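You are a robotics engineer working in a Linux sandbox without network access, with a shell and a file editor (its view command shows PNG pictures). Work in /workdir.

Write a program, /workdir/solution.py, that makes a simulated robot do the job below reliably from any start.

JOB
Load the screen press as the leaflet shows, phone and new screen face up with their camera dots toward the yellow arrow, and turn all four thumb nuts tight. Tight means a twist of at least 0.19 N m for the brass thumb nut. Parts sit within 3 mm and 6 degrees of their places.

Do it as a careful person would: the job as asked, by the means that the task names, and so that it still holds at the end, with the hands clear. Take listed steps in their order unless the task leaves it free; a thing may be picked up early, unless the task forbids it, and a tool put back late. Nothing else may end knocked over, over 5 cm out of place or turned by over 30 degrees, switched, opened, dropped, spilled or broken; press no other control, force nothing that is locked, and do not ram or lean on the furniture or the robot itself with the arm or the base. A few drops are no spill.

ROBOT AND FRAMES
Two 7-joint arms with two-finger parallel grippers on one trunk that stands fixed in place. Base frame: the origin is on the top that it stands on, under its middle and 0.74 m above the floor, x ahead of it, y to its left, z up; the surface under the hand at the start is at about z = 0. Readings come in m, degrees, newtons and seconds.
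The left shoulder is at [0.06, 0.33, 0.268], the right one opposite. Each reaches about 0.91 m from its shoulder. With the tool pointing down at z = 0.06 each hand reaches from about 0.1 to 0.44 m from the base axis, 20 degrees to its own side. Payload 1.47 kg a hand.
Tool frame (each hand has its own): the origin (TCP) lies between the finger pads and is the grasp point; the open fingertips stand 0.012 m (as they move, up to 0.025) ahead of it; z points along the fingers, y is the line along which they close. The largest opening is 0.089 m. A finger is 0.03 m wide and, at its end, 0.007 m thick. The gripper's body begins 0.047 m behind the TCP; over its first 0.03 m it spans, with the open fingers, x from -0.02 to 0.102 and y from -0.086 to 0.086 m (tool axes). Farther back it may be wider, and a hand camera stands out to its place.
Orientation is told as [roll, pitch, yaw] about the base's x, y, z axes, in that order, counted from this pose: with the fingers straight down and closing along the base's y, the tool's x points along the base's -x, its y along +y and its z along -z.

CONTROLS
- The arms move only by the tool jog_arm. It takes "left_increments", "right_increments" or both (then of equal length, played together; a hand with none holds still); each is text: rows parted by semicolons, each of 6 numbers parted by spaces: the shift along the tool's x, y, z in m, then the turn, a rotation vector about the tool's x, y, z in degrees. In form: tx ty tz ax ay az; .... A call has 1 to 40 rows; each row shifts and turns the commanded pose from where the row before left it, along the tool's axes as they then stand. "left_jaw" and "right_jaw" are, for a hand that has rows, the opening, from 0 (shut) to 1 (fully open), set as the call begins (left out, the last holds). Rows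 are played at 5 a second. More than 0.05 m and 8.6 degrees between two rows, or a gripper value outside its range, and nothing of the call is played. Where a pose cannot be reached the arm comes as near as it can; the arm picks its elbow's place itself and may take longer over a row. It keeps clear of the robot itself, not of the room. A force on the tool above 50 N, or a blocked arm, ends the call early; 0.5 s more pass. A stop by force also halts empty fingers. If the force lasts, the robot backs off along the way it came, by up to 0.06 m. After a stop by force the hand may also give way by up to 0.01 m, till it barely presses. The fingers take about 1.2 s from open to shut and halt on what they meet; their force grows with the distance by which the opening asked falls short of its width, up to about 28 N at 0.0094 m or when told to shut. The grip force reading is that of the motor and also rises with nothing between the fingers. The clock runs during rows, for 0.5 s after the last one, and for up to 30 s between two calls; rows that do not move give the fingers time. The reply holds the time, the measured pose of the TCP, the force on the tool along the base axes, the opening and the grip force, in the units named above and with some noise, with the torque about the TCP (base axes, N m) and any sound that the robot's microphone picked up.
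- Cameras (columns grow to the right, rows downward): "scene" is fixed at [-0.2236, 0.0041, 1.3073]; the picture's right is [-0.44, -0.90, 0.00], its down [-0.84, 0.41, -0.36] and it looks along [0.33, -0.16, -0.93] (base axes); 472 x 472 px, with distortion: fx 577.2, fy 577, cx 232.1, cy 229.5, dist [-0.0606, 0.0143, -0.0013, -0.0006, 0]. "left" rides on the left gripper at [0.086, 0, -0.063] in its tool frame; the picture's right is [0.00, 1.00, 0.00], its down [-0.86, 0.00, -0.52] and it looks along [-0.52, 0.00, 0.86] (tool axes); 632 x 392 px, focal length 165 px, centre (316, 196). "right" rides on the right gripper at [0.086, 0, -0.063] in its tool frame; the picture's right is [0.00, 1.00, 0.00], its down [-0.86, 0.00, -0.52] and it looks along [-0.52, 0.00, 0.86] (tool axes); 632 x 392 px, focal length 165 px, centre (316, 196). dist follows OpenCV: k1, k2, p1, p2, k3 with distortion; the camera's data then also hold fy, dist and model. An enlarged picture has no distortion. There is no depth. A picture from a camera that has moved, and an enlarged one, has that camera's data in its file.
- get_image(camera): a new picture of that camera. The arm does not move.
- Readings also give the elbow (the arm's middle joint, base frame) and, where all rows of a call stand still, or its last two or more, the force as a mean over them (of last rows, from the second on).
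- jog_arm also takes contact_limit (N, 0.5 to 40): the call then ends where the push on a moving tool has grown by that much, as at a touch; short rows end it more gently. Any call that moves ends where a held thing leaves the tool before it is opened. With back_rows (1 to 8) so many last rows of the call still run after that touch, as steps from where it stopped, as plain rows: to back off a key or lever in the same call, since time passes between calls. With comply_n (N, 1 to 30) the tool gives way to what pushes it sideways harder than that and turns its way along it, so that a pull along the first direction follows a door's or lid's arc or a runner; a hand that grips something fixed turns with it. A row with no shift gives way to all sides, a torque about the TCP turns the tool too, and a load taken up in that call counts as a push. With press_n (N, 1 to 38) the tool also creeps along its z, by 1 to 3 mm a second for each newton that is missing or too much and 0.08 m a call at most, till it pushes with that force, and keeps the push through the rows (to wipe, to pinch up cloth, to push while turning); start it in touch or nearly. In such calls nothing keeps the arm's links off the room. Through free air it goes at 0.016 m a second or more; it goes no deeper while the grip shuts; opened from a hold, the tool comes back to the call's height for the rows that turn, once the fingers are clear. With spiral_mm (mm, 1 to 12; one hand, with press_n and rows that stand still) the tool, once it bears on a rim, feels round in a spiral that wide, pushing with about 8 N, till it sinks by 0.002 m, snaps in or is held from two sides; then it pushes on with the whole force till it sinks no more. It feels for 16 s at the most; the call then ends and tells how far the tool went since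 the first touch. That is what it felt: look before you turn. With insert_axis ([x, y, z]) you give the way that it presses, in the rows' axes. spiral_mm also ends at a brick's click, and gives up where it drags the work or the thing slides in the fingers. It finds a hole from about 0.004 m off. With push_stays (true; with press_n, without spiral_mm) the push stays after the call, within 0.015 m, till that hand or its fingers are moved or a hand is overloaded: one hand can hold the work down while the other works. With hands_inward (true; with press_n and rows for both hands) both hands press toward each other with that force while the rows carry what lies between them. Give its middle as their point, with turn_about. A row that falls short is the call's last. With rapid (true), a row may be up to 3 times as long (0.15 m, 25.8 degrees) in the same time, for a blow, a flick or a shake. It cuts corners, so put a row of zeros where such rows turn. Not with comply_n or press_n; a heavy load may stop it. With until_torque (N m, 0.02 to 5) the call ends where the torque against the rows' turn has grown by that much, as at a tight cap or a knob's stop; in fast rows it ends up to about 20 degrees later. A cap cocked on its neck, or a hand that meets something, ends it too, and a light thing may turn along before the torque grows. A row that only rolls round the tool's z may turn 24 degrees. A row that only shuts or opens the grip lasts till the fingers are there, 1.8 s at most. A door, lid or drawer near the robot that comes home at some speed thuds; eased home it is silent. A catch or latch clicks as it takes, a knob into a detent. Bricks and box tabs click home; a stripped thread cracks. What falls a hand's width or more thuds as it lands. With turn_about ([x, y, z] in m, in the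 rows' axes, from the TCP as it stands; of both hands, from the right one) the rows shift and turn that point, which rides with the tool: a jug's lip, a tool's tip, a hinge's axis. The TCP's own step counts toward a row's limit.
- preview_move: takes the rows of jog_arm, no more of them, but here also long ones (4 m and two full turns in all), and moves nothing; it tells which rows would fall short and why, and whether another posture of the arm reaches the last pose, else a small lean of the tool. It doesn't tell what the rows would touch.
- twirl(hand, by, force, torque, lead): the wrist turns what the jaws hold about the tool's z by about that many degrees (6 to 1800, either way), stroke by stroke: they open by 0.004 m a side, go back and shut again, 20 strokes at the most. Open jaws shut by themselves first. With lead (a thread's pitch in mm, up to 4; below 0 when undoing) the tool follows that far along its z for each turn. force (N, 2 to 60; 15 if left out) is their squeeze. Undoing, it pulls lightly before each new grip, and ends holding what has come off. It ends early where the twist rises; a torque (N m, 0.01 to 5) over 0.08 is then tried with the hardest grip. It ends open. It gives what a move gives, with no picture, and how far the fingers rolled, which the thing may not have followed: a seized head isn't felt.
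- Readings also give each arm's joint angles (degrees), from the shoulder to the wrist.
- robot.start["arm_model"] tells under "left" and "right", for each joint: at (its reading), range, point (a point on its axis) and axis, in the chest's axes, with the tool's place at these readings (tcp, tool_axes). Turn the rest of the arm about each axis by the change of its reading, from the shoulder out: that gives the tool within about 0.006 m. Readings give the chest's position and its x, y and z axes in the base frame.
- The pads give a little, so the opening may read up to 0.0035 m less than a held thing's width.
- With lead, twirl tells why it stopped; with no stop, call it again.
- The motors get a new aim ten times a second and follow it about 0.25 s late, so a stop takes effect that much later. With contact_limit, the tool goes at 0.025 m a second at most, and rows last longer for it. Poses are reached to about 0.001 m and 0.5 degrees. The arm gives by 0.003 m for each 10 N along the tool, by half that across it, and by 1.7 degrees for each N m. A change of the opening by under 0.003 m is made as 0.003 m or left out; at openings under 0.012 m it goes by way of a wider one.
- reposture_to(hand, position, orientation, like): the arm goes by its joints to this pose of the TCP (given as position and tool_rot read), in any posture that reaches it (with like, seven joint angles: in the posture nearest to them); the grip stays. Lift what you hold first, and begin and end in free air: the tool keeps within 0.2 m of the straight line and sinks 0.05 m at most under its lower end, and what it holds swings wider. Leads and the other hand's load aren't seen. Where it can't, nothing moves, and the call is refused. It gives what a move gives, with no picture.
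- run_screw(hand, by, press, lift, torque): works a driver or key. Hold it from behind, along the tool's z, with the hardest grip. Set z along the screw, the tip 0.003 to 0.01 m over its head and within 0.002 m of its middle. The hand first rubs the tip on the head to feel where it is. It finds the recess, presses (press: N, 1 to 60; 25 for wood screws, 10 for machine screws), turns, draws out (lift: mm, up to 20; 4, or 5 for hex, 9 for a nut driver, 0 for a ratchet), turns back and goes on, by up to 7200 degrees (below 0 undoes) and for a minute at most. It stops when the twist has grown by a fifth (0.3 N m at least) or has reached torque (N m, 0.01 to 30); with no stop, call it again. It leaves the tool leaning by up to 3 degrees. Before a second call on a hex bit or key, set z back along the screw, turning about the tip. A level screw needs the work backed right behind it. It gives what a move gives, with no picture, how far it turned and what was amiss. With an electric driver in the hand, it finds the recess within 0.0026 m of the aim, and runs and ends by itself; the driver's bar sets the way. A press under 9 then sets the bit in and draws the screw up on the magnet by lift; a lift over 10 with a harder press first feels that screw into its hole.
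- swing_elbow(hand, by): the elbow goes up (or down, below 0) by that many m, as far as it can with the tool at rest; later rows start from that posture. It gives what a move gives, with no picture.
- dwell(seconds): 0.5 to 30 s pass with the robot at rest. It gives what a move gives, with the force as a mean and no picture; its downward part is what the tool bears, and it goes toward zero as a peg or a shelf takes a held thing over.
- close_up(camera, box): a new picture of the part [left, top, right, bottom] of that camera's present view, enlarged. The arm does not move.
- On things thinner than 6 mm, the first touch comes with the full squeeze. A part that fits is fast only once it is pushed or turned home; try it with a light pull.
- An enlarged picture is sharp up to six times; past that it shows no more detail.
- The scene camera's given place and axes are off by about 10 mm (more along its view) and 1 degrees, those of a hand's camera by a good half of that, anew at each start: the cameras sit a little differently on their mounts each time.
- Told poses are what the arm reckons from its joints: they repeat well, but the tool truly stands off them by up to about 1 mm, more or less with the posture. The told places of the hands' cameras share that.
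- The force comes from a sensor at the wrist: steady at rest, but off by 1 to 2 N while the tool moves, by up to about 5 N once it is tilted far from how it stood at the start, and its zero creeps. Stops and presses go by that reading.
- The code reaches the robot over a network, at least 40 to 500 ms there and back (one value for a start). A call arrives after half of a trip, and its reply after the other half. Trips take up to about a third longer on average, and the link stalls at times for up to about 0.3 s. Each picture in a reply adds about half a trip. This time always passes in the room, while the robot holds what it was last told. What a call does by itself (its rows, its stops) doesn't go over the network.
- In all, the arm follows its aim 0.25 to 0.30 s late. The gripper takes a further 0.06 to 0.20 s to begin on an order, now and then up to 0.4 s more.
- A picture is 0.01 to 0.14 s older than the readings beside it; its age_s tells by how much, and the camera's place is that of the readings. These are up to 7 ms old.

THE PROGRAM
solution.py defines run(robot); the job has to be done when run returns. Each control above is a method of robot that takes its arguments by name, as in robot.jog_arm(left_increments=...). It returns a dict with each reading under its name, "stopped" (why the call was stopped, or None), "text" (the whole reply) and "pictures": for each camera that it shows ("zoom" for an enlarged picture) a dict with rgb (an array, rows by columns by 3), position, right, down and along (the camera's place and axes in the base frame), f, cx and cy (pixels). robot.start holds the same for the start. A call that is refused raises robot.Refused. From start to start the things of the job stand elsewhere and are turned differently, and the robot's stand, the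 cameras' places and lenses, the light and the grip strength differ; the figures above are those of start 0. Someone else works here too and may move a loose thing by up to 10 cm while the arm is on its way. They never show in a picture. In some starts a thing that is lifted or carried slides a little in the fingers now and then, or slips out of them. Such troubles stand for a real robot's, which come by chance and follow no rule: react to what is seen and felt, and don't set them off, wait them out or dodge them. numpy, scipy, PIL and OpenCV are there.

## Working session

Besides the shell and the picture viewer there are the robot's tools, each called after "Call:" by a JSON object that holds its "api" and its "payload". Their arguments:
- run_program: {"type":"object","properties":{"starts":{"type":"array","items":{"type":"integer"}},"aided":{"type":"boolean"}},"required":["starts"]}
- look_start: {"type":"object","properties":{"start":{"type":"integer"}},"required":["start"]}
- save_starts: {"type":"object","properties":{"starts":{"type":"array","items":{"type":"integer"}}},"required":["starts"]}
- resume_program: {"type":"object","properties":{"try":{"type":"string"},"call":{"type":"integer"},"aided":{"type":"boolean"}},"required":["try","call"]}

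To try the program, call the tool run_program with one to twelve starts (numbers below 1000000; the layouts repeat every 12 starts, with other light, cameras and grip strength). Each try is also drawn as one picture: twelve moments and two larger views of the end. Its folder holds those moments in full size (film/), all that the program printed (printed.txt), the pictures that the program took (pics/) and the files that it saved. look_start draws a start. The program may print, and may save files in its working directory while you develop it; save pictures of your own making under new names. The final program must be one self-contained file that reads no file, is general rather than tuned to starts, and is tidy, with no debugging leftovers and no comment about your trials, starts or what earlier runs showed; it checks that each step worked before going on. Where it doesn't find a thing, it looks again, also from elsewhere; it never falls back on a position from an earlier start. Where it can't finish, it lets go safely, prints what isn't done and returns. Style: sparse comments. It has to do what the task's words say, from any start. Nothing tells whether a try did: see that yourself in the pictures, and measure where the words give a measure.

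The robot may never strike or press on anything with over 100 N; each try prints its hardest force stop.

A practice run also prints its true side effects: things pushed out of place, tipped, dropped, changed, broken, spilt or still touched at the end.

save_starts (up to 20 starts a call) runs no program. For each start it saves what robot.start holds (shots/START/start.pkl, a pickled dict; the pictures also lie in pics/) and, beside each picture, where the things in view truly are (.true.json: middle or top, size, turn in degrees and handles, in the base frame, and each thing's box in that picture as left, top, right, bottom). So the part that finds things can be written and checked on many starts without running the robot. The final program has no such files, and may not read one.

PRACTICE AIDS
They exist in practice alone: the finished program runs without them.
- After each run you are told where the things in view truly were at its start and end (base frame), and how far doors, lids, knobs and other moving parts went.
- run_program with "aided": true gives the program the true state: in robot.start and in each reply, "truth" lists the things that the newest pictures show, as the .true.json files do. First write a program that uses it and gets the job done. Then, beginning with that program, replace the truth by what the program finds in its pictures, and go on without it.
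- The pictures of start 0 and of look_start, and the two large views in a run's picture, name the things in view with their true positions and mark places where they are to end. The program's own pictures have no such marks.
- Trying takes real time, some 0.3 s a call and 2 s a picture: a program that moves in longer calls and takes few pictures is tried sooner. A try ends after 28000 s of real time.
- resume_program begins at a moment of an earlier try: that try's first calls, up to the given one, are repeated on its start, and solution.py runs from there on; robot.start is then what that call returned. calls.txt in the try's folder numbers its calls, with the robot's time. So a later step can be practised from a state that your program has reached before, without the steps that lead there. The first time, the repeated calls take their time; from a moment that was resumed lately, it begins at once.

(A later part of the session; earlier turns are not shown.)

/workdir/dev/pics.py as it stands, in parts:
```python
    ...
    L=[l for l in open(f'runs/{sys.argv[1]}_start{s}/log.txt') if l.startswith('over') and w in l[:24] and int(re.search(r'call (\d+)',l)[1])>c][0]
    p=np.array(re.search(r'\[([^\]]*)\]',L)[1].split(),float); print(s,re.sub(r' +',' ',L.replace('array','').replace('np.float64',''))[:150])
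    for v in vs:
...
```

```bash
cd /workdir && grep -nE 'TROUBLE|LOST|NUDGE|AUDIT| try |touched|take |aside|opening|^over|^search' runs/048_start312/log.txt | sed -E 's/np.float64//g; s/array//g; s/  +/ /g' | cut -c1-200 | awk 'NR>=6' | tail -62
```

```text
320:search thumb nut [ 0.484 -0.336 0.006] 3 call 1298 [(([ 0.4839, -0.3362, 0.0065]), ([0., 0., 1.]), (0.81), False, ''), (([ 0.4839, -0.3362, 0.0065]), ([0., 0., 1.]), (0.81), False, ''), (([ 0.4839
321:over thumb nut [ 0.537 -0.43 0.006] 4 call 1310 [(([ 0.5372, -0.4306, 0.0065]), ([0., 0., 1.]), (0.83), True, ''), (([ 0.5372, -0.4306, 0.0065]), ([0., 0., 1.]), (0.83), True, ''), (([ 0.5372, -0.
322:thumb nut [ 0.537 -0.431 0.006] [0. 0. 1.] 0.83 try 2 call 1310
326:TROUBLE stopped in row 6 (right hand): the held thing left the tool; the commanded pose is now the measured one
327:LOST thumb nut [ 0.5376 -0.4303 0.1255]
328:search thumb nut [ 0.538 -0.43 0.126] 3 call 1347 [(([ 0.4838, -0.3358, 0.0065]), ([0., 0., 1.]), (0.82), False, ''), (([ 0.4838, -0.3358, 0.0065]), ([0., 0., 1.]), (0.81), False, ''), (([ 0.4838,
329:over thumb nut [ 0.593 -0.47 0.006] 3 call 1356 [(([ 0.5928, -0.4703, 0.0065]), ([0., 0., 1.]), (0.8), True, ''), (([ 0.5928, -0.4703, 0.0065]), ([0., 0., 1.]), (0.8), True, ''), (([ 0.5928, -0.47
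330:thumb nut [ 0.593 -0.47 0.006] [0. 0. 1.] 0.8 try 1 call 1356
333: aside right [ 0.26 -0.54 0.006] [-0. 0. 1.] [180. 0. -28.] [ 0.1 0.7 -0.4] [1.5 0.6 2. ] call 1380
334:over thumb nut [ 0.26 -0.54 0.006] 3 call 1391 [(([ 0.2607, -0.5399, 0.0065]), ([0., 0., 1.]), (0.86), True, ''), (([ 0.2607, -0.5399, 0.0065]), ([0., 0., 1.]), (0.86), True, ''), (([ 0.2607, -0.5
335:thumb nut [ 0.261 -0.54 0.006] [0. 0. 1.] 0.86 try 1 call 1391
339:TROUBLE stopped in row 6 (right hand): the held thing left the tool; the commanded pose is now the measured one
340:LOST thumb nut [ 0.26 -0.5404 0.1254]
341:search thumb nut [ 0.26 -0.54 0.125] 3 call 1423 [(([ 0.3002, -0.6255, 0.0065]), ([-0., 0., -1.]), (0.83), True, ''), (([ 0.3002, -0.6255, 0.0065]), ([ 0., -0., -1.]), (0.83), True, ''), (([ 0.300
342:over thumb nut [ 0.3 -0.626 0.006] 3 call 1432 [(([ 0.3 , -0.6256, 0.0065]), ([-0., 0., -1.]), (0.86), True, ''), (([ 0.3 , -0.6256, 0.0065]), ([-0., -0., -1.]), (0.86), True, ''), (([ 0.3 , -0.62
343:thumb nut [ 0.3 -0.626 0.006] [-0. 0. -1.] 0.86 try 1 call 1432
344: take right [168. -7. -35.] [ 5.6 -0. 24.3] 0.0264 0.0396 True [ 36. -44. -89. 150. 103. -17. 22.]
345: touched 0.0 [-0.5 -0.7 -1.1] [1.5 0.9 2.9]
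346: aside right [ 0.42 -0.42 0.017] [ 0. 1. -0.] [90. 55. -0.] [ 0.2 -0.3 0.5] [1.7 0.1 3.6] call 1452
347:over thumb nut [ 0.42 -0.42 0.017] 3 call 1463 [(([ 0.4237, -0.4015, 0.0065]), ([ 0., -0., -1.]), (0.81), True, ''), (([ 0.4237, -0.4015, 0.0065]), ([ 0., 0., -1.]), (0.81), True, ''), (([ 0.4237,
348:thumb nut [ 0.424 -0.402 0.007] [ 0. -0. -1.] 0.81 try 1 call 1463
349: take right [-78. 35. 7.] [ 5.6 0. 24.3] 0.0264 0.04 True [105. -86. -94. 101. 128. -79. -82.]
350: touched 0.3 [ 0.3 -1. -0.8] [0.9 0.3 2.7]
351: aside right [ 0.42 -0.42 0.017] [ 0. 1. -0.] [90. 55. -0.] [-0.2 -0.3 0.4] [ 1.6 -0.1 3.3] call 1483
352:over thumb nut [ 0.42 -0.42 0.017] 3 call 1494 [(([ 0.4837, -0.3362, 0.0065]), ([0., 0., 1.]), (0.69), False, ''), (([ 0.4193, -0.4233, 0.0132]), ([-0.03, 1. , 0. ]), (0.67), True, ''), (([ 0.4193
353:thumb nut [ 0.419 -0.423 0.013] [-0.03 1. 0. ] 0.67 try 1 call 1494
354: take right [ 92. -35. -1.] [-7.8 -0. 25.5] 0.0264 0.0392 True [ 162. -36. -140. 127. 112. -63. 161.]
355: touched -0.1 [-0.2 -0.6 -1.2] [1.1 0.9 2.5]
356: aside right [ 0.42 -0.42 0.006] [-0. -0. 1.] [90. 55. 0.] [ 0.5 -0.6 -0.5] [1.8 0.2 3.6] call 1514
357:over thumb nut [ 0.42 -0.42 0.006] 3 call 1525 [(([ 0.4199, -0.4207, 0.0065]), ([0., 0., 1.]), (0.86), True, ''), (([ 0.4199, -0.4207, 0.0065]), ([0., 0., 1.]), (0.86), True, ''), (([ 0.4199, -0.4
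358:thumb nut [ 0.42 -0.421 0.006] [0. 0. 1.] 0.86 try 1 call 1525
372:thumb nut [ 0.484 -0.336 0.006] [0. 0. 1.] 0.89 try 2 call 1585
375: touched 11.8 [ 0. -0.4 10.6] [1.3 0.9 1.2]
376:TROUBLE the fingers meet something beside the thumb nut
377:over thumb nut [ 0.484 -0.337 0.006] 3 call 1613 [(([ 0.4837, -0.3364, 0.0065]), ([0., 0., 1.]), (0.88), True, ''), (([ 0.4837, -0.3364, 0.0065]), ([0., 0., 1.]), (0.88), True, ''), (([ 0.4837, -0
378:thumb nut [ 0.484 -0.336 0.006] [0. 0. 1.] 0.88 try 3 call 1613
400:job token [0.187 0.144 0.015] [0. 0. 1.] 0.92 try 1 call 1705
404:TROUBLE stopped in row 12 (left hand): the held thing left the tool; the commanded pose is now the measured one
405:LOST job token [ 0.1532 -0.131 0.1244]
406:search job token [ 0.153 -0.131 0.124] 3 call 1743 [(([ 0.1577, -0.0913, 0.0075]), ([0., 0., 1.]), (0.77), True, ''), (([ 0.1577, -0.0913, 0.0075]), ([0., 0., 1.]), (0.77), True, ''), (([ 0.1577, 
407:over job token [ 0.158 -0.091 0.008] 3 call 1752 [(([ 0.1576, -0.0907, 0.0058]), ([-0.07, -0.25, 0.97]), (0.72), True, ''), (([ 0.1576, -0.0907, 0.0058]), ([-0.06, -0.24, 0.97]), (0.72), True, '')
408:job token [ 0.158 -0.091 0.006] [-0.07 -0.25 0.97] 0.72 try 1 call 1752
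415: take right [-90. 9. 0.] [ 0.1 0.1 23.4] 0.0262 0.0311 True [154. -12. -82. 150. 159. -24. -0.]
416: touched 10.3 [0. 1.2 9.7] [1.5 2.9 1.1]
417:TROUBLE the fingers meet something beside the job token
418:over job token [ 0.158 -0.091 0.006] 3 call 1777 [(([ 0.1577, -0.0906, 0.006 ]), ([-0.06, -0.25, 0.97]), (0.76), True, ''), (([ 0.1577, -0.0906, 0.006 ]), ([-0.05, -0.26, 0.96]), (0.76), True, '')
424:AUDIT 4 []
425:job token [ 0.158 -0.091 0.006] [-0.06 -0.25 0.97] 0.76 try 2 call 1795
432: take right [-90. 9. 0.] [ 0.2 0.1 23.4] 0.0262 0.0311 True [154. -13. -81. 150. 155. -25. 4.]
433: touched 8.2 [0.2 1.1 7.5] [-0.2 2.6 1.8]
434:TROUBLE the fingers meet something beside the job token
435:over job token [ 0.158 -0.091 0.006] 3 call 1824 [(([ 0.1578, -0.0906, 0.0057]), ([ 0.01, -0.24, 0.97]), (0.74), True, ''), (([ 0.1578, -0.0907, 0.0057]), ([ 0. , -0.25, 0.97]), (0.73), True, ''),
441:AUDIT 4 []
469:NUDGE job token drag [ 0.158 -0.091 0.006] [-0.01 0.017 0. ] right [121. 21. 13.] call 1875
472:over job token [ 0.147 -0.074 0.006] 3 call 1888 [(([ 0.1501, -0.08 , 0.0063]), ([-0.05, -0.37, 0.93]), (0.73), True, ''), (([ 0.1501, -0.08 , 0.0063]), ([-0.04, -0.37, 0.93]), (0.73), True, ''), 
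473:job token [ 0.15 -0.08 0.006] [-0.05 -0.37 0.93] 0.73 try 4 call 1888
513: take right [15. 2. -9.] [ 0. 0.5 23.4] 0.026 0.0389 False [ 128. 7. -50. 144. 175. -27. -111.]
514: touched 13.9 [ 0.3 0.2 12.6] [1.5 0.6 2.5]
515:TROUBLE the fingers meet something beside the job token
516:over job token [ 0.15 -0.08 0.006] 3 call 1952 [(([ 0.1503, -0.0799, 0.0068]), ([-0.04, -0.39, 0.92]), (0.69), True, ''), (([ 0.1502, -0.0799, 0.0068]), ([-0.05, -0.38, 0.92]), (0.69), True, ''), 
517:job token [ 0.15 -0.08 0.007] [-0.04 -0.39 0.92] 0.69 try 5 call 1952
518: take right [-90. 9. 0.] [ 0.4 0.1 23.4] 0.0261 0.0389 False [162. -18. -82. 151. 143. -28. 21.]
```

```bash
cd /workdir && grep -n -B22 -A8 'TROUBLE the phone does not go in' runs/048_start315/log.txt | sed -E 's/np.float64//g; s/array//g; s/  +/ /g' | cut -c1-190; echo; grep -n -B5 -A5 'TROUBLE the left arm fell short' runs/048_start314/log.txt | sed -E 's/np.float64//g; s/array//g; s/  +/ /g' | cut -c1-190
```

```text
52- lower True [-0.2 0. 1.1] [-2.2 -0.1 0.8]
53- seated 0 [126. 51. -64. 110. 56. 57. 36.]
54- check bed mat [ 1. -0.5 -0.2] 0.1 0.8 True
55-phone [0.164 0.046 0.016] [0. 0. 1.] 0.85 try 1 call 266
56- seen left [0.1644 0.046 0.0164] [0.7 0.3 0.4] 0.87 2 1
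57- near [-9. 0. 0.] [ 0.3 -0.1 0.8] 0.89 [ 0. -0. 0.1] 0.87 [171. 83. -97. 155. 81. 87. 6.]
58- held [ 0.6 -0.5 -1.1] [-0. 0.4 0. ] 0.9 0.058
59-preview left [ 170. 82. -111. 152. 68. 93. 7.] 5 [ 0.232 -0.172 0.041] 0 left hand would fall short: row 2 (row 2: the arm would meet the robot's body; short by 0.028 m and 1.0 degrees; a
60-preview left [ 170. 82. -111. 152. 68. 93. 7.] 6 [ 0.232 -0.172 0.041] 0 left hand would fall short: row 2 (row 2: the arm would meet the robot's body; short by 0.047 m and 2.0 degrees; a
61-preview left [ 170. 82. -111. 152. 68. 93. 7.] 6 [ 0.232 -0.172 0.041] 0 left hand would fall short: row 2 (row 2: the arm would meet the robot's body; short by 0.047 m and 2.0 degrees; a
62-refused left [ 112. 64. -128. 154. 46. 81. 12.] [ -6. -38. 0. 158. 0. 60. 0.] [0.33 0.36 0.18]
63-refused left [ 112. 64. -128. 154. 46. 81. 12.] [ 53. 13. -64. 156. 23. 71. 6.] [0.19 0.32 0.035]
64- held [ 2.3 0.4 -1.6] [-0. 1.9 0.1] 0.12 0.058
65- mark 1 [ 0. -0.4] 0.97
66- lower True [ 0.5 -0.2 22.2] [ 0.3 -0. 0.2]
67- held [ 1.1 -0.1 -3.9] [-0. 0.9 -0. ] 0.12 0.058
68- mark 1 [0.4 0. ] 0.97
69- lower True [ 0.2 0.6 21.9] [-0. 0.8 1.1]
70- lower True [-0.4 0.6 22.1] [0. 0.1 0. ]
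71- held [ 0.6 -0.8 -2.9] [-0. 0.4 -0. ] 0.14 0.058
72- mark 1 [ 0. -0.4] 0.97
73- lower True [ 0.5 -0.2 21.2] [ 0. -0. -0.]
74:TROUBLE the phone does not go in
75- aside left [ 0.149 -0.044 0.017] [0. 0. 1.] [-9. 0. -0.] [ 0.1 0.2 19.3] [-0.3 0.2 -1.4] call 344
76-preview right [ 55. -24. -83. 126. 152. -60. 2.] 6 [ 0.149 -0.044 0.13 ] 129 right hand would fall short: row 6 (row 6: joint 1 at its end (1 is at the shoulder); short by 0.012 m and 1.0
77-preview right [ 55. -24. -83. 126. 152. -60. 2.] 7 [ 0.149 -0.044 0.13 ] 129 right hand would fall short: row 7 (row 7: joint 1 at its end (1 is at the shoulder); short by 0.012 m and 1.0
78-preview right [ 55. -24. -83. 126. 152. -60. 2.] 8 [ 0.149 -0.044 0.13 ] 129 right hand would fall short: row 7, 8 (row 7: joint 1 at its end (1 is at the shoulder); short by 0.004 m and 
79-preview right [162. -14. -87. 134. 161. -48. 139.] 6 [ 0.149 -0.044 0.13 ] -111 right hand would fall short: row 5, 6 (row 5: joint 1 at its end (1 is at the shoulder); short by 0.002 m a
80-preview right [162. -14. -87. 134. 161. -48. 139.] 7 [ 0.149 -0.044 0.13 ] -111 right hand would fall short: row 6, 7 (row 6: joint 1 at its end (1 is at the shoulder); short by 0.005 m a
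81-preview right [162. -14. -87. 134. 161. -48. 139.] 8 [ 0.149 -0.044 0.13 ] -111 right hand would fall short: row 7, 8 (row 7: joint 1 at its end (1 is at the shoulder); short by 0.005 m a
82-preview right [ 55. -24. -82. 126. 153. -60. 1.] 6 [ 0.149 -0.044 0.13 ] -111 right hand would fall short: row 6 (row 6: joint 1 at its end (1 is at the shoulder); short by 0.01 m and 2.0

155-TROUBLE stopped in row 18 (left hand): the held thing left the tool; the commanded pose is now the measured one
156-LOST white sleeve [0.3199 0.0183 0.1413]
157-search white sleeve [0.32 0.018 0.141] 3 call 631 [(([0.4571, 0.0486, 0.007 ]), ([0.01, 1. , 0. ]), (0.37), True, ''), (([ 0.4581, -0.065 , 0.007 ]), ([-0.01, 1. , 0. ]), (0.37), np.Fals
158-white sleeve [0.143 0.258 0.013] [0. 0. 1.] 0.91 try 1 call 631
159- seen left [0.1431 0.258 0.0125] [ 0.3 -0.1 -0.3] 0.93 2 1
160:TROUBLE the left arm fell short
161-white sleeve [0.143 0.258 0.012] [0. 0. 1.] 0.93 try 2 call 642
162- seen left [0.1431 0.2584 0.0127] [0. 0.4 0.2] 0.92 2 1
163- near [-75. 27. 7.] [ 0.1 -0.6 -0.1] 0.87 [-0.1 0. -0.3] 0.87 [ 51. -34. 7. 176. -5. 64. -16.]
164- aside left [0.3 0.2 0.012] [-0. -0. 1.] [-50. 21. 18.] [ 0.1 -0.2 -0.6] [-1. -0.4 0.4] call 668
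165-over white sleeve [0.3 0.2 0.012] 3 call 679 [(([0.2995, 0.1997, 0.0125]), ([0., 0., 1.]), (0.74), True, ''), (([0.2995, 0.1997, 0.0125]), ([0., 0., 1.]), (0.74), True, '')]
```

```bash
cd /workdir && grep -H -E '^(refused|other posture)' runs/04[0458]_start*/log.txt | sed -E 's/runs\///; s/\/log.txt//; s/  +/ /g' | cut -c1-150 | awk '{k=$1; c[k]++; if (c[k]<=3) print}' | head -50; grep -c -E '^refused' runs/04[0458]_start*/log.txt | awk -F: '$2>0' | wc -l; grep -rl swing_elbow dev/*.py runs/*/solution.py 2>/dev/null | head
```

```text
040_start212:refused left [ 80. -27. -68. 134. 151. -60. -16.] [ -6. -38. 0. 158. 0. 60. 0.] [0.33 0.36 0.18]
040_start212:refused left [ 80. -27. -68. 134. 151. -60. -16.] [ 37. -33. -34. 146. 75. -0. -8.] [0.543 0.369 0.332]
040_start212:refused left [ 58. -29. -51. 140. 114. -30. -12.] [ 37. -33. -34. 146. 75. -0. -8.] [0.543 0.369 0.332]
040_start213:refused left [ 97. -57. -67. 138. 128. -78. 20.] [ -6. -38. 0. 158. 0. 60. 0.] [0.33 0.36 0.18]
040_start213:refused left [ 97. -57. -67. 138. 128. -78. 20.] [ 45. -47. -34. 148. 64. -9. 10.] [0.526 0.347 0.424]
040_start213:refused left [ 68. -49. -49. 143. 99. -40. 14.] [ 45. -47. -34. 148. 64. -9. 10.] [0.526 0.347 0.424]
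040_start215:refused left [ -2. -39. -4. 158. -3. 60. 145.] [ 77. -22. -68. 133. 156. -58. -0.] [0.33 0.36 0.18]
040_start215:refused left [ 36. -30. -35. 146. 77. 2. 72.] [ 77. -22. -68. 133. 156. -58. -0.] [0.33 0.36 0.18]
040_start215:refused left [ 36. -30. -35. 146. 77. 2. 72.] [ 56. -26. -51. 139. 116. -28. 36.] [0.484 0.433 0.224]
040_start216:refused right [-42. -30. -2. 153. -1. 57. 0.] [ 55. -23. -83. 126. 154. -59. -0.] [ 0.28 -0.54 0.18]
040_start216:refused right [ 7. -27. -43. 140. 77. -2. -1.] [ 55. -23. -83. 126. 154. -59. -0.] [ 0.28 -0.54 0.18]
040_start216:refused right [ 7. -27. -43. 140. 77. -2. -1.] [ 31. -25. -63. 133. 115. -31. -0.] [ 0.35 -0.692 0.228]
040_start218:refused left [ 75. -21. -67. 133. 156. -58. 9.] [ -6. -38. 0. 158. 0. 60. 0.] [0.33 0.36 0.18]
040_start218:refused left [ 75. -21. -67. 133. 156. -58. 9.] [ 35. -30. -34. 146. 78. 1. 4.] [0.544 0.378 0.316]
040_start218:refused left [ 55. -26. -51. 139. 118. -28. 6.] [ 35. -30. -34. 146. 78. 1. 4.] [0.544 0.378 0.316]
040_start219:refused right [ 52. -6. -92. 125. 172. -56. -3.] [-44. -30. 0. 153. 0. 57. -0.] [ 0.28 -0.54 0.18]
040_start219:refused right [ 52. -6. -92. 125. 172. -56. -3.] [ 4. -18. -46. 139. 86. 1. -2.] [ 0.405 -0.716 0.268]
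040_start219:refused right [ 28. -12. -68. 132. 128. -28. -1.] [ 4. -18. -46. 139. 86. 1. -2.] [ 0.405 -0.716 0.268]
040_start220:refused left [ 76. -22. -67. 133. 155. -58. 10.] [ -6. -38. 0. 158. 0. 60. 0.] [0.33 0.36 0.18]
040_start220:refused left [ 76. -22. -67. 133. 155. -58. 10.] [ 35. -30. -34. 146. 78. 1. 5.] [0.544 0.375 0.32 ]
040_start220:refused left [ 56. -26. -51. 139. 116. -29. 7.] [ 35. -30. -34. 146. 78. 1. 5.] [0.544 0.375 0.32 ]
040_start222:refused left [-32. -42. 24. 158. 18. 62. 112.] [ 77. -22. -68. 133. 156. -58. -0.] [0.33 0.36 0.18]
040_start222:refused left [ 21. -32. -21. 145. 87. 3. 56.] [ 77. -22. -68. 133. 156. -58. -0.] [0.33 0.36 0.18]
040_start222:refused left [ 21. -32. -21. 145. 87. 3. 56.] [ 49. -27. -44. 139. 121. -28. 28.] [0.478 0.43 0.241]
040_start223:refused left [ 76. -22. -68. 133. 156. -58. 10.] [ -6. -38. 0. 158. 0. 60. 0.] [0.33 0.36 0.18]
040_start223:refused left [ 76. -22. -68. 133. 156. -58. 10.] [ 35. -30. -34. 145. 78. 1. 5.] [0.545 0.378 0.319]
040_start223:refused left [ 55. -26. -50. 139. 117. -28. 9.] [ 35. -30. -34. 145. 78. 1. 5.] [0.545 0.378 0.319]
044_start100:refused left [ 82. -29. -69. 134. 149. -61. -2.] [ -6. -38. 0. 158. 0. 60. 0.] [0.33 0.36 0.18]
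044_start100:refused left [ 82. -29. -69. 134. 149. -61. -2.] [ 38. -33. -35. 146. 75. -1. -1.] [0.544 0.368 0.338]
044_start100:refused left [ 60. -31. -52. 140. 112. -31. -2.] [ 38. -33. -35. 146. 75. -1. -1.] [0.544 0.368 0.338]
044_start102:refused left [ 78. -25. -68. 134. 153. -59. -8.] [ -6. -38. 0. 158. 0. 60. 0.] [0.33 0.36 0.18]
044_start102:refused left [ 78. -25. -68. 134. 153. -59. -8.] [ 36. -32. -34. 146. 76. 0. -4.] [0.543 0.374 0.327]
044_start102:refused left [ 56. -28. -51. 139. 116. -29. -7.] [ 36. -32. -34. 146. 76. 0. -4.] [0.543 0.374 0.327]
044_start103:refused left [ 81. -28. -69. 134. 150. -61. 15.] [ -6. -38. 0. 158. 0. 60. 0.] [0.33 0.36 0.18]
044_start103:refused left [ 81. -28. -69. 134. 150. -61. 15.] [ 37. -33. -34. 146. 75. -0. 8.] [0.543 0.367 0.335]
044_start103:refused left [ 59. -30. -51. 140. 113. -30. 11.] [ 37. -33. -34. 146. 75. -0. 8.] [0.543 0.367 0.335]
044_start105:refused left [ 78. -24. -68. 133. 154. -59. 13.] [ -6. -38. 0. 158. 0. 60. 0.] [0.33 0.36 0.18]
044_start105:refused left [ 78. -24. -68. 133. 154. -59. 13.] [ 36. -31. -34. 146. 77. 1. 6.] [0.545 0.374 0.323]
044_start105:refused left [ 57. -27. -51. 139. 116. -29. 10.] [ 36. -31. -34. 146. 77. 1. 6.] [0.545 0.374 0.323]
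044_start107:refused left [ 86. -34. -69. 135. 144. -64. 26.] [ -6. -38. 0. 158. 0. 60. 0.] [0.33 0.36 0.18]
044_start107:refused left [ 86. -34. -69. 135. 144. -64. 26.] [ 40. -36. -34. 147. 72. -2. 13.] [0.541 0.358 0.355]
044_start107:refused left [ 61. -34. -51. 140. 110. -32. 17.] [ 40. -36. -34. 147. 72. -2. 13.] [0.541 0.358 0.355]
044_start108:refused left [ 97. -56. -67. 138. 128. -79. -11.] [ -6. -38. 0. 158. 0. 60. 0.] [0.33 0.36 0.18]
044_start108:refused left [ 97. -56. -67. 138. 128. -79. -11.] [ 45. -47. -33. 148. 64. -9. -6.] [0.526 0.346 0.423]
044_start108:refused left [ 68. -49. -49. 143. 98. -41. -9.] [ 45. -47. -33. 148. 64. -9. -6.] [0.526 0.346 0.423]
044_start109:refused left [ 113. 64. -128. 154. 45. 81. 13.] [ -6. -38. 0. 158. 0. 60. 0.] [0.33 0.36 0.18]
044_start112:refused left [ 82. -29. -68. 134. 148. -61. -1.] [ -6. -38. 0. 158. 0. 60. 0.] [0.33 0.36 0.18]
044_start112:refused left [ 82. -29. -68. 134. 148. -61. -1.] [ 38. -34. -34. 146. 74. -1. -1.] [0.543 0.364 0.34 ]
044_start112:refused left [ 60. -31. -51. 140. 111. -31. -0.] [ 38. -34. -34. 146. 74. -1. -1.] [0.543 0.364 0.34 ]
044_start124:refused left [ 77. -22. -68. 133. 155. -58. 9.] [ -6. -38. 0. 158. 0. 60. 0.] [0.33 0.36 0.18]
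39
```

```bash
cd /workdir && grep -E '^  (near|seated)|^(red peg|bed mat|phone) ' runs/048_start315/log.txt | sed -E 's/  +/ /g' | awk '{ if ($1=="near") {n=split($0,a,"["); print "   near ["a[n]} else print substr($0,1,70)}' | head -20
```

```text
red peg [ 0.401 -0.257 0.015] [0. 0. 1.] 0.8 try 1 call 79
   near [ 140. -36. -112. 125. 134. -50. -3.]
 seated -80 [129. -14. -65. 160. 152. -29. -10.]
red peg [ 0.397 -0.094 0.016] [0. 0. 1.] 0.93 try 1 call 115
   near [ 172. -45. -117. 110. 131. -57. 78.]
 seated -140 [133. -29. -74. 161. 130. -38. 64.]
red peg [0.414 0.009 0.016] [0. 0. 1.] 0.87 try 1 call 147
   near [ 153. -52. -103. 121. -60. 62. -53.]
 seated -140 [113. 32. -48. 120. 36. 40. -98.]
red peg [0.402 0.06 0.016] [0. 0. 1.] 0.91 try 1 call 185
   near [110. 32. -73. 132. 44. 46. -38.]
 seated -70 [112. 44. -55. 109. 45. 52. -36.]
bed mat [ 0.149 -0.044 0.013] [0. 0. 1.] 0.84 try 1 call 217
   near [164. 61. -88. 141. 72. 67. 18.]
 seated 0 [126. 51. -64. 110. 56. 57. 36.]
phone [0.164 0.046 0.016] [0. 0. 1.] 0.85 try 1 call 266
   near [171. 83. -97. 155. 81. 87. 6.]
phone [ 0.15 -0.045 0.017] [0. 0. 1.] 0.92 try 1 call 408
   near [ 32. 4. 44. 146. -6. 31. 72.]
 seated 0 [ 40. 31. 32. 114. -24. 42. 88.]
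```

```bash
cd /workdir; cat build.sh; wc -l src/*.py; cat src/a_motion.py
```

```text
#!/bin/bash
cd /workdir
if [ "$1" = final ]; then cat src/[a-z]_*.py | grep -v '#DEV' | sed -E 's/^    (.*)  #DEDENT$/\1/' > solution.py
else cat src/[a-z]_*.py src/dev.py $1 > solution.py; fi
python -m py_compile solution.py && wc -l solution.py
   420 src/a_motion.py
    95 src/b_camera.py
   318 src/c_parts.py
   309 src/d_find.py
    53 src/dev.py
  1053 src/e_job.py
  2248 total
"""Load the screen press as its leaflet shows and tighten the four thumb nuts."""
import collections
import contextlib
import functools
import itertools
import math

import cv2
import numpy as np
from scipy.ndimage import gaussian_filter1d
from scipy.optimize import least_squares
from scipy.spatial.transform import Rotation

UP = np.array([0., 0., 1.])
OPEN = .0889
HOVER = .125
CLUTTER = .066
Pose = collections.namedtuple('Pose', 'p R')


class Trouble(Exception):
    """A step did not work, but may be tried again."""


class Unreachable(Trouble):
    """The arm has no way to a pose."""


class Hopeless(Exception):
    """The job cannot go on."""


def unit(v):
    return v / np.linalg.norm(v, axis=-1, keepdims=True)


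def wrap(a):
    return (a + 180) % 360 - 180


def turn(axis, degrees):
    return Rotation.from_rotvec(np.radians(degrees) * np.asarray(axis, float)).as_matrix()


def angle_of(R):
    return math.degrees(Rotation.from_matrix(R).magnitude())


def heading(v):
    return math.degrees(math.atan2(v[1], v[0]))


def level(degrees):
    return np.array([math.cos(math.radians(degrees)), math.sin(math.radians(degrees)), 0.])


def tool_axes(side, lean=0.):
    """Fingers down and the camera toward the heading `side`; `lean` tips the body that way too."""
    return turn(UP, side) @ turn([0, 1, 0], lean) @ np.diag([1., -1., -1.])


def tip_depth(opening):
    """How far the fingertips stand ahead of the TCP."""
    return math.sqrt(.055 ** 2 - (.0355 - (OPEN - opening) / 2) ** 2) - .0300


# ---------------------------------------------------------------- kinematics

SHOULDER = {'left': np.array([.06, .33, .268]), 'right': np.array([.06, -.33, .268])}
SENSE = {'left': -1, 'right': 1}
UPPER, FORE = np.array([.0525, 0, .293]), np.array([-.0775, 0, .3425])
WRIST_OFFSET, HAND_LENGTH = .076, .2468
LOW = np.array([-175, -116, -175, -3, -175, -95, -175.])
HIGH = np.array([175, 118, 175, 181, 175, 178, 175.])
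PLAIN, FOLDED = (0, 25, -25), (-150, -142, -160, -168, -130, -115)
HOME = {'left': np.array([.33, .36, .18]), 'right': np.array([.28, -.54, .18])}


def forward(name, q):
    """TCP, tool axes and balls (x, y, z, radius) round the links, for rows of joint angles."""
    q = np.radians(np.atleast_2d(q))
    R, frames = np.eye(3), []
    for j in range(7):
        R = R @ Rotation.from_rotvec(q[:, j, None] * ([0, 1, 0] if j % 2 else SENSE[name] * UP)).as_matrix()
        frames.append(R)
    shoulder = SHOULDER[name]
    elbow = shoulder + frames[2] @ UPPER
    wrist = elbow + frames[3] @ FORE
    neck = wrist - WRIST_OFFSET * frames[5][:, :, 0]
    links = ((shoulder, 0, [(0, s * .045, 0, .06) for s in (-1, 1)]),
             (shoulder, 2, [(0, 0, z, .058) for z in (.1, .2)]),
             (elbow, 3, [(0, s * .045, 0, .058) for s in (-1, 1)] + [(-.0775, 0, z, .052) for z in (.06, .15, .24)]),
             (wrist, 4, [(0, s * .045, 0, .05) for s in (-1, 1)]),
             (neck, 6, [(0, 0, z, .045) for z in (0, .05, .1)]))
    balls = [np.c_[base + frames[j] @ b[:3], np.full(len(q), b[3])] for base, j, some in links for b in some]
    return neck + HAND_LENGTH * R[:, :, 2], R * [-1, -1, 1], np.stack(balls, 1)


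def inverse(name, p, R, swivel):
    """Joint angles for a pose. The wrist stands `swivel` degrees round the tool from the shoulder's side."""
    sense, z = SENSE[name], R[:, 2]
    neck = p - HAND_LENGTH * z
    back = (SHOULDER[name] - neck) * [1, 1, 0]
    aside = turn(-z, swivel * sense) @ unit(back - z * (back @ z))
    wrist, axis6 = neck + WRIST_OFFSET * aside, np.cross(z, aside)
    span = np.linalg.norm(wrist - SHOULDER[name])
    upper, fore = np.linalg.norm(UPPER), np.linalg.norm(FORE)
    if not abs(upper - fore) < span < upper + fore:
        return []
    line = (wrist - SHOULDER[name]) / span
    bend = math.acos((span ** 2 + fore ** 2 - upper ** 2) / (2 * span * fore)) + math.atan2(-FORE[0], FORE[2])
    flat = line - axis6 * (line @ axis6)
    c = math.cos(bend) / np.linalg.norm(flat)
    if abs(c) > 1:
        return []
    across = math.sqrt(1 - c * c) * np.cross(axis6, unit(flat))
    axis5 = c * unit(flat) - across * math.copysign(1, across[2])
    axis4 = unit(np.cross(line, axis5))
    elbow = wrist - FORE[2] * axis5 - FORE[0] * np.cross(axis4, axis5)
    axis3 = turn(axis4, -math.degrees(math.atan2(UPPER[0], UPPER[2]))) @ unit(elbow - SHOULDER[name])

    def angle(a, b, axis):
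        return math.degrees(math.atan2(np.cross(a, b) @ axis, a @ b))

    rest = [angle(axis3, axis5, axis4) % 360, sense * angle(axis4, axis6, axis5), angle(axis5, z, axis6),
            sense * angle(axis6, -R[:, 1], z)]
    axis2 = unit(np.cross(UP, axis3))
    found = [np.r_[sense * angle(np.array([0, 1., 0]), a, UP), angle(UP, axis3, a), sense * angle(a, axis4, axis3), rest]
             for a in (-axis2, axis2)]
    q = min(found, key=lambda q: abs(q[0]) + abs(q[2]))
    return [q] if (q > LOW + 4).all() and (q < HIGH - [5, 5, 5, 3, 5, 5, 8]).all() else []


def finger_points(opening):
    tip, y = tip_depth(opening), opening / 2
    side = [(x, y + t, tip - up) for x in np.linspace(-.015, .015, 7)
            for t, up in ((.001, 0), (.007, 0), (.007, .007), (.0125, .013), (.0125, .025), (.0125, .036), (.019, .046))]
    return np.array([(a, s * b, c) for a, b, c in side for s in (-1, 1)])


def body_points(opening):
    points = [(x * half, y, z) for half, z in ((.02, -.042), (.026, -.07), (.034, -.1))
              for x in (-1, 1) for y in np.linspace(-.052, .052, 5)]
    points += [(0, s * (.054 + .37 * opening), -.035 - .35 * opening) for s in (-1, 1)]
    points += [(x, y, z) for x, z in ((.075, -.055), (.102, -.047), (.106, -.075), (.09, -.12), (.06, -.13))
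               for y in (-.018, .018)]
    points += [(-.055, y, z) for y in (-.015, .015) for z in (-.08, -.12)]
    return np.array(points)


def box_distance(P, middle, half):
    d = np.abs(P - middle) - half
    return np.linalg.norm(np.maximum(d, 0), axis=-1) + np.minimum(d.max(-1), 0)


def post_distance(P, xy, radius, top):
    d = np.stack([np.linalg.norm(P[..., :2] - xy[:2], axis=-1) - radius, P[..., 2] - top], -1)
    return np.linalg.norm(np.maximum(d, 0), axis=-1) + np.minimum(d.max(-1), 0)


def trunk_distance(P):
    """Distance from the robot's mast, and from the columns of its arms with the space that it keeps round them."""
    x, y, z = np.moveaxis(P, -1, 0)
    gaps = [np.hypot(x + .015 + .25 * np.maximum(z - .125, 0), y) - .024, post_distance(P, np.zeros(2), .052, .05),
            post_distance(P, np.zeros(2), .042, .09), box_distance(P, [-.019, 0, .106], [.091, .027, .022])]
    for base in SHOULDER.values():
        guard = np.minimum(post_distance(P, base, .08, .1), post_distance(P, base, .069, .13))
        gaps += [post_distance(P, base, .065, .014), post_distance(P, base, .048, .33), np.maximum(guard, .033 - z),
                 box_distance(P, base * [1, 1, 0] + [-.06, 0, .02], [.045, .03, .03])]
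    return np.min(gaps, 0)


class Room:
    """What stands fixed round the arms."""
    LEAFLET_WIDTH, LEAFLET_HEIGHT, LEAFLET_SLOPE = .43, .262, 58.

    def __init__(self):
        self.leaflet = None

    def leaflet_distance(self, P):
        foot, facing, half = (np.array([.43, -.15, 0]), 0., .33) if self.leaflet is None else self.leaflet
        d = (P - foot) @ turn(UP, facing)
        slope = level(self.LEAFLET_SLOPE)
        d = np.stack([d[..., 2] * slope[0] - d[..., 0] * slope[1], np.abs(d[..., 1]) - half,
                      d[..., 2] - self.LEAFLET_HEIGHT], -1)
        return np.linalg.norm(np.maximum(d, 0), axis=-1) + np.minimum(d.max(-1), 0)

    def distance(self, P):
        """Distance from the walls, the furniture behind and the leaflet."""
        x, y, z = np.moveaxis(P, -1, 0)
        walls = np.min([.635 - x, y + .826, .57 - y], 0) - np.clip(z / 10, 0, .01)
        return np.min([walls, np.maximum(x + .15, z - .36), self.leaflet_distance(P)], 0)

    def shows(self, camera, P):
        """Whether points lie on the bench with nothing fixed in front of them."""
        ray = P[..., None, :] + np.linspace(0, .8, 12)[:, None] * (camera - P[..., None, :])
        gap = np.minimum(self.distance(ray), trunk_distance(ray)).min(-1)
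        return (gap > 0) & (P[..., 0] > -.13) & (P[..., 1] < .325)


def row_text(rows):
    return '; '.join(' '.join('%.6f' % v for v in row) for row in rows)


class Arm:
    def __init__(self, robot, name, room):
        self.robot, self.name, self.room = robot, name, room
        self.other = None
        self.load = np.empty((0, 3))
        self.parked = forward(name, self.home_posture(PLAIN if name == 'left' else FOLDED))[2][0]
        self.read(robot.start)
        self.jaw = self.opening

    def read(self, reply):
        name = self.name
        self.reply = reply
        self.p = np.array(reply[name + '_position'], float)
        self.R = Rotation.from_euler('xyz', reply[name + '_tool_rot'], degrees=True).as_matrix() * [-1, 1, -1]
        self.q = np.array(reply[name + '_joint angles'], float)
        self.opening = reply[name + '_opening']
        self.force = np.array(reply.get(name + '_mean force', reply[name + '_force']), float)
        self.torque = np.array(reply[name + '_wrist_torque'], float)
        return reply

    @property
    def pose(self):
        return Pose(self.p, self.R)

    def distance(self, P):
        """Distance of points from the room, the trunk and the other arm, which waits at its home."""
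        balls = self.other.parked
        other = (np.linalg.norm(P[..., None, :] - balls[:, :3], axis=-1) - balls[:, 3]).min(-1) - .04
        return np.min([self.room.distance(P) - np.clip(P[..., 2] / 7, .001, .008), trunk_distance(P), other], 0)

    def hand_points(self, p, R, opening):
        points = np.r_[body_points(opening), finger_points(opening)[::5], self.load]
        return p[:, None] + points @ R.transpose(0, 2, 1)

    def clearance(self, q, opening):
        """Least distance from anything, for each row of joint angles."""
        p, R, balls = forward(self.name, q)
        P, links = self.hand_points(p, R, opening), balls[:, 4:]
        heights = links[..., 2] + np.eye(links.shape[1])[-1] * .025 - CLUTTER
        fixed = (np.minimum(self.distance(links[..., :3]), heights) - links[..., 3]).min(1)
        end = np.concatenate([np.dstack([P, np.zeros(P.shape[:2])]), balls[:, 9:]], 1)
        own = np.linalg.norm(end[:, :, None, :3] - balls[:, None, :4, :3], axis=-1) - end[..., 3:] - balls[:, None, :4, 3]
        fore = np.linalg.norm(P[:, :, None] - balls[:, None, 6:9, :3], axis=-1) - balls[:, None, 6:9, 3]
        return np.min([self.distance(P).min(1), fixed, own.min((1, 2)) + .004, fore.min((1, 2)) + .004], 0)

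    def posture(self, poses, wrists, opening=None):
        """A posture for the first pose from which the others can be reached as well; or None."""
        for swivel in wrists:
            found = []
            for p, R in poses:
                found += inverse(self.name, p, R, swivel)
            if len(found) == len(poses) and np.ptp(found, axis=0)[6] < 90:
                if self.clearance(np.array(found), opening or self.opening).min() > 0:
                    return found[0]

    @staticmethod
    def wrists_of(q):
        return FOLDED if abs(q[4]) > 90 else PLAIN

    def polar(self, pose):
        """A pose as bearing and distance from the shoulder, height, the camera's heading and the tool's tilt."""
        d, tilt = pose.p - SHOULDER[self.name], Rotation.align_vectors(pose.R[:, 2], -UP)[0]
        return np.r_[heading(d), np.hypot(*d[:2]), pose.p[2], heading(tilt.inv().apply(pose.R[:, 0])),
                     tilt.as_rotvec(degrees=True)[:2]]

    def last_joint(self, state):
        """About where the last joint would stand at a polar pose."""
        d = state - self.polar(self.pose)
        return self.q[6] - SENSE[self.name] * (d[3] - d[0])

    def path(self, stops, pace=1.):
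        """Places and axes of the rows that lead evenly through some polar poses."""
        states = []
        for a, b in zip(stops, stops[1:]):
            d = b - a
            length = np.linalg.norm([math.radians(d[0]) * max(a[1], b[1]), d[1], d[2]])
            states += list(np.linspace(a, b, int(max(length / .035, np.linalg.norm(d[3:]) / 7.8) / pace) + 2)[1:])
        places = [SHOULDER[self.name] * [1, 1, 0] + s[1] * level(s[0]) + s[2] * UP for s in states]
        return np.array(places), np.array([turn([s[4], s[5], 0], 1) @ tool_axes(s[3]) for s in states])

    def gaps(self, stops):
        """The clearance of the hand along a path."""
        return self.distance(self.hand_points(*self.path([stops[0]] + stops), self.opening)).min(1)

    def ways_out(self, state):
        """Lists of polar poses that lead from one into the open."""
        x, y, z = self.path([state, state])[0][0]
        wide = self.polar(Pose(np.array([np.clip(x, .26, .31), y, max(z, HOVER)]), tool_axes(0)))
        outward = state + [0, max(0, .2 - state[1]), 0, 0, 0, 0]
        return [[]] + [first + [wide + [0, 0, 0, state[3] + along, 0, 0]]
                       for first in ([], [outward]) for along in {0, round(wide[0] - state[0])}]

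    def routes(self, goal, last_joint):
        """The clear routes to a pose, the shorter ones first."""
        start, end = self.polar(self.pose), self.polar(goal)
        end[3] += 360 * round(SENSE[self.name] * (self.last_joint(end) - last_joint) / 360)
        routes = [[start, *a, *b[::-1], end] for a in self.ways_out(start) for b in self.ways_out(end)]
        for stops in sorted(routes, key=lambda stops: len(self.path(stops, 2)[0]) + len(stops)):
            if all(abs(self.last_joint(stop)) < 178 for stop in stops[1:-1]):
                places, axes = self.path([start] + stops)
                gaps, behind = self.gaps(stops), self.room.distance(places - HAND_LENGTH * axes[:, :, 2])
                if gaps.min() > min(.008, gaps[[0, -1]].min() - .001) and behind.min() > min(.13, behind[[0, -1]].min() - .03):
                    yield stops

    def can_follow(self, places, axes):
        """Whether the robot itself finds all these poses in reach."""
        text = self.robot.preview_move(**{self.name + '_increments': row_text(self.rows(places, axes))})['text']
        if 'fall short' in text: log('preview', self.name, self.q.round(), len(places), places[-1].round(3), round(heading(axes[-1][:, 0])), text[:REFUSAL].replace('\n', ' '))  #DEV
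        return 'fall short' not in text

    def try_routes(self, goal, last_joint, then=()):
        for stops in itertools.islice(self.routes(goal, last_joint), 3):
            places, axes = self.path(stops, 3)
            if self.can_follow([*places, *then], [*axes] + [goal.R] * len(then)):
                stopped = self.follow(*self.path(stops, 1 if not len(self.load) else .8))['stopped']
                if stopped and "robot's body" not in stopped:
                    raise Trouble(stopped)
                if np.linalg.norm(self.p - goal.p) > .005: log('fell short', self.name, self.q, goal.p, self.p)  #DEV
                return not stopped and np.linalg.norm(self.p - goal.p) < .01
        return False

    def travel(self, goal, q, then=()):
        """Go through free air to a pose for which q is a posture, provided that the places `then` are in reach from it."""
        wrists = self.wrists_of(q)
        if wrists is self.wrists_of(self.q) and self.try_routes(goal, q[6], then):
            return
        if not (self.reposture(wrists) and self.try_routes(goal, q[6], then)):
            raise Unreachable('the %s arm finds no way' % self.name)

    def park(self, last_joint=None):
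        if last_joint is None and np.linalg.norm(self.p - HOME[self.name]) < .02:
            return
        last_joint = np.clip(self.q[6], -120, 120) if last_joint is None else last_joint
        home = self.polar(Pose(HOME[self.name], tool_axes(0)))
        goal = Pose(HOME[self.name], tool_axes(SENSE[self.name] * (self.last_joint(home) - last_joint)))
        if not self.try_routes(goal, last_joint):
            self.move(np.r_[self.p[:2], max(self.p[2], goal.p[2])])
            self.swing(self.home_posture(self.wrists_of(self.q)))

    def home_posture(self, wrists):
        side = heading(HOME[self.name] - SHOULDER[self.name]) + wrists[0] * SENSE[self.name]
        return inverse(self.name, HOME[self.name], tool_axes(side), wrists[0])[0]

    def reposture(self, wrists):
        """Take up the standard posture in the open; tells whether that changed anything."""
        q = self.home_posture(wrists)
        if np.abs(q - self.q).max() < 10:
            return False
        self.park(q[6])
        self.swing(q)
        return True

    def swing(self, q):
        """Go by the joints to a posture, in short stretches where the robot refuses a long one."""
        (p,), (R,), _ = forward(self.name, q)
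        angles = Rotation.from_matrix(R * [-1, 1, -1]).as_euler('xyz', degrees=True)
        try:
            self.read(self.robot.reposture_to(hand=self.name, position=p.tolist(), orientation=angles.tolist(), like=q.tolist()))
        except self.robot.Refused:
            log('refused', self.name, self.q.round(), q.round(), p.round(3))  #DEV
            if np.abs(q - self.q).max() < 25:
                raise Unreachable('the %s arm is refused its way' % self.name) from None
            self.swing((self.q + q) / 2)
            self.swing(q)
        if np.abs(q - self.q).max() > 25: log('other posture', self.name, q.round(), self.q)  #DEV
        if self.reply['stopped']:
            raise Trouble(self.reply['stopped'])

    def jog(self, rows, **options):
        return self.read(self.robot.jog_arm(**{self.name + '_increments': row_text(rows)}, **options))

    def rows(self, places, axes):
        poses = [self.pose, *zip(places, axes)]
        return [np.r_[(b - a) @ A, Rotation.from_matrix(A.T @ B).as_rotvec(degrees=True)]
                for (a, A), (b, B) in zip(poses, poses[1:])]

    def follow(self, places, axes, rest=1, **options):
        """Jog through a row of poses."""
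        rows = self.rows(places, axes) + [np.zeros(6)] * rest
        for first in range(0, len(rows), 40):
            if self.jog(rows[first:first + 40], **options)['stopped']:
                break
        return self.reply

    def roll(self, degrees):
        """Turn the tool about its own axis."""
        count = int(abs(degrees) / 16) + 1
        if self.jog([[0, 0, 0, 0, 0, degrees / count]] * count + [np.zeros(6)])['stopped']:
            raise Trouble(self.reply['stopped'])

    def move(self, p, R=None, step=.03, **options):
        """Go in a straight line; returns why the move was stopped, if it was."""
        spin = np.zeros(3) if R is None else Rotation.from_matrix(self.R.T @ R).as_rotvec(degrees=True)
        n = int(max(np.linalg.norm(p - self.p) / step, np.linalg.norm(spin) / 7)) + 1
        shares = np.arange(1, n + 1) / n
        return self.follow([self.p + t * (p - self.p) for t in shares], [self.R @ turn(spin, t) for t in shares],
                           **options)['stopped']

    def go(self, p, R=None, **options):
        stopped = self.move(p, R, **options)
        if stopped or np.linalg.norm(self.p - p) > .005:
            raise Trouble(stopped or 'the %s arm fell short' % self.name)

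    def settle(self, p, R, within=.0002):
        for _ in range(4):
            if np.linalg.norm(self.p - p) < within and angle_of(self.R.T @ R) < .25:
                break
            self.go(p, R, rest=2)

    def rest(self):
        self.jog([np.zeros(6)] * 3)

    def grip(self, opening):
        self.jaw = float(np.clip(opening, 0, OPEN))
        rows = 3 + int(abs(self.opening - self.jaw) / .014)
        self.jog([np.zeros(6)] * rows, **{self.name + '_jaw': self.jaw / OPEN})
```

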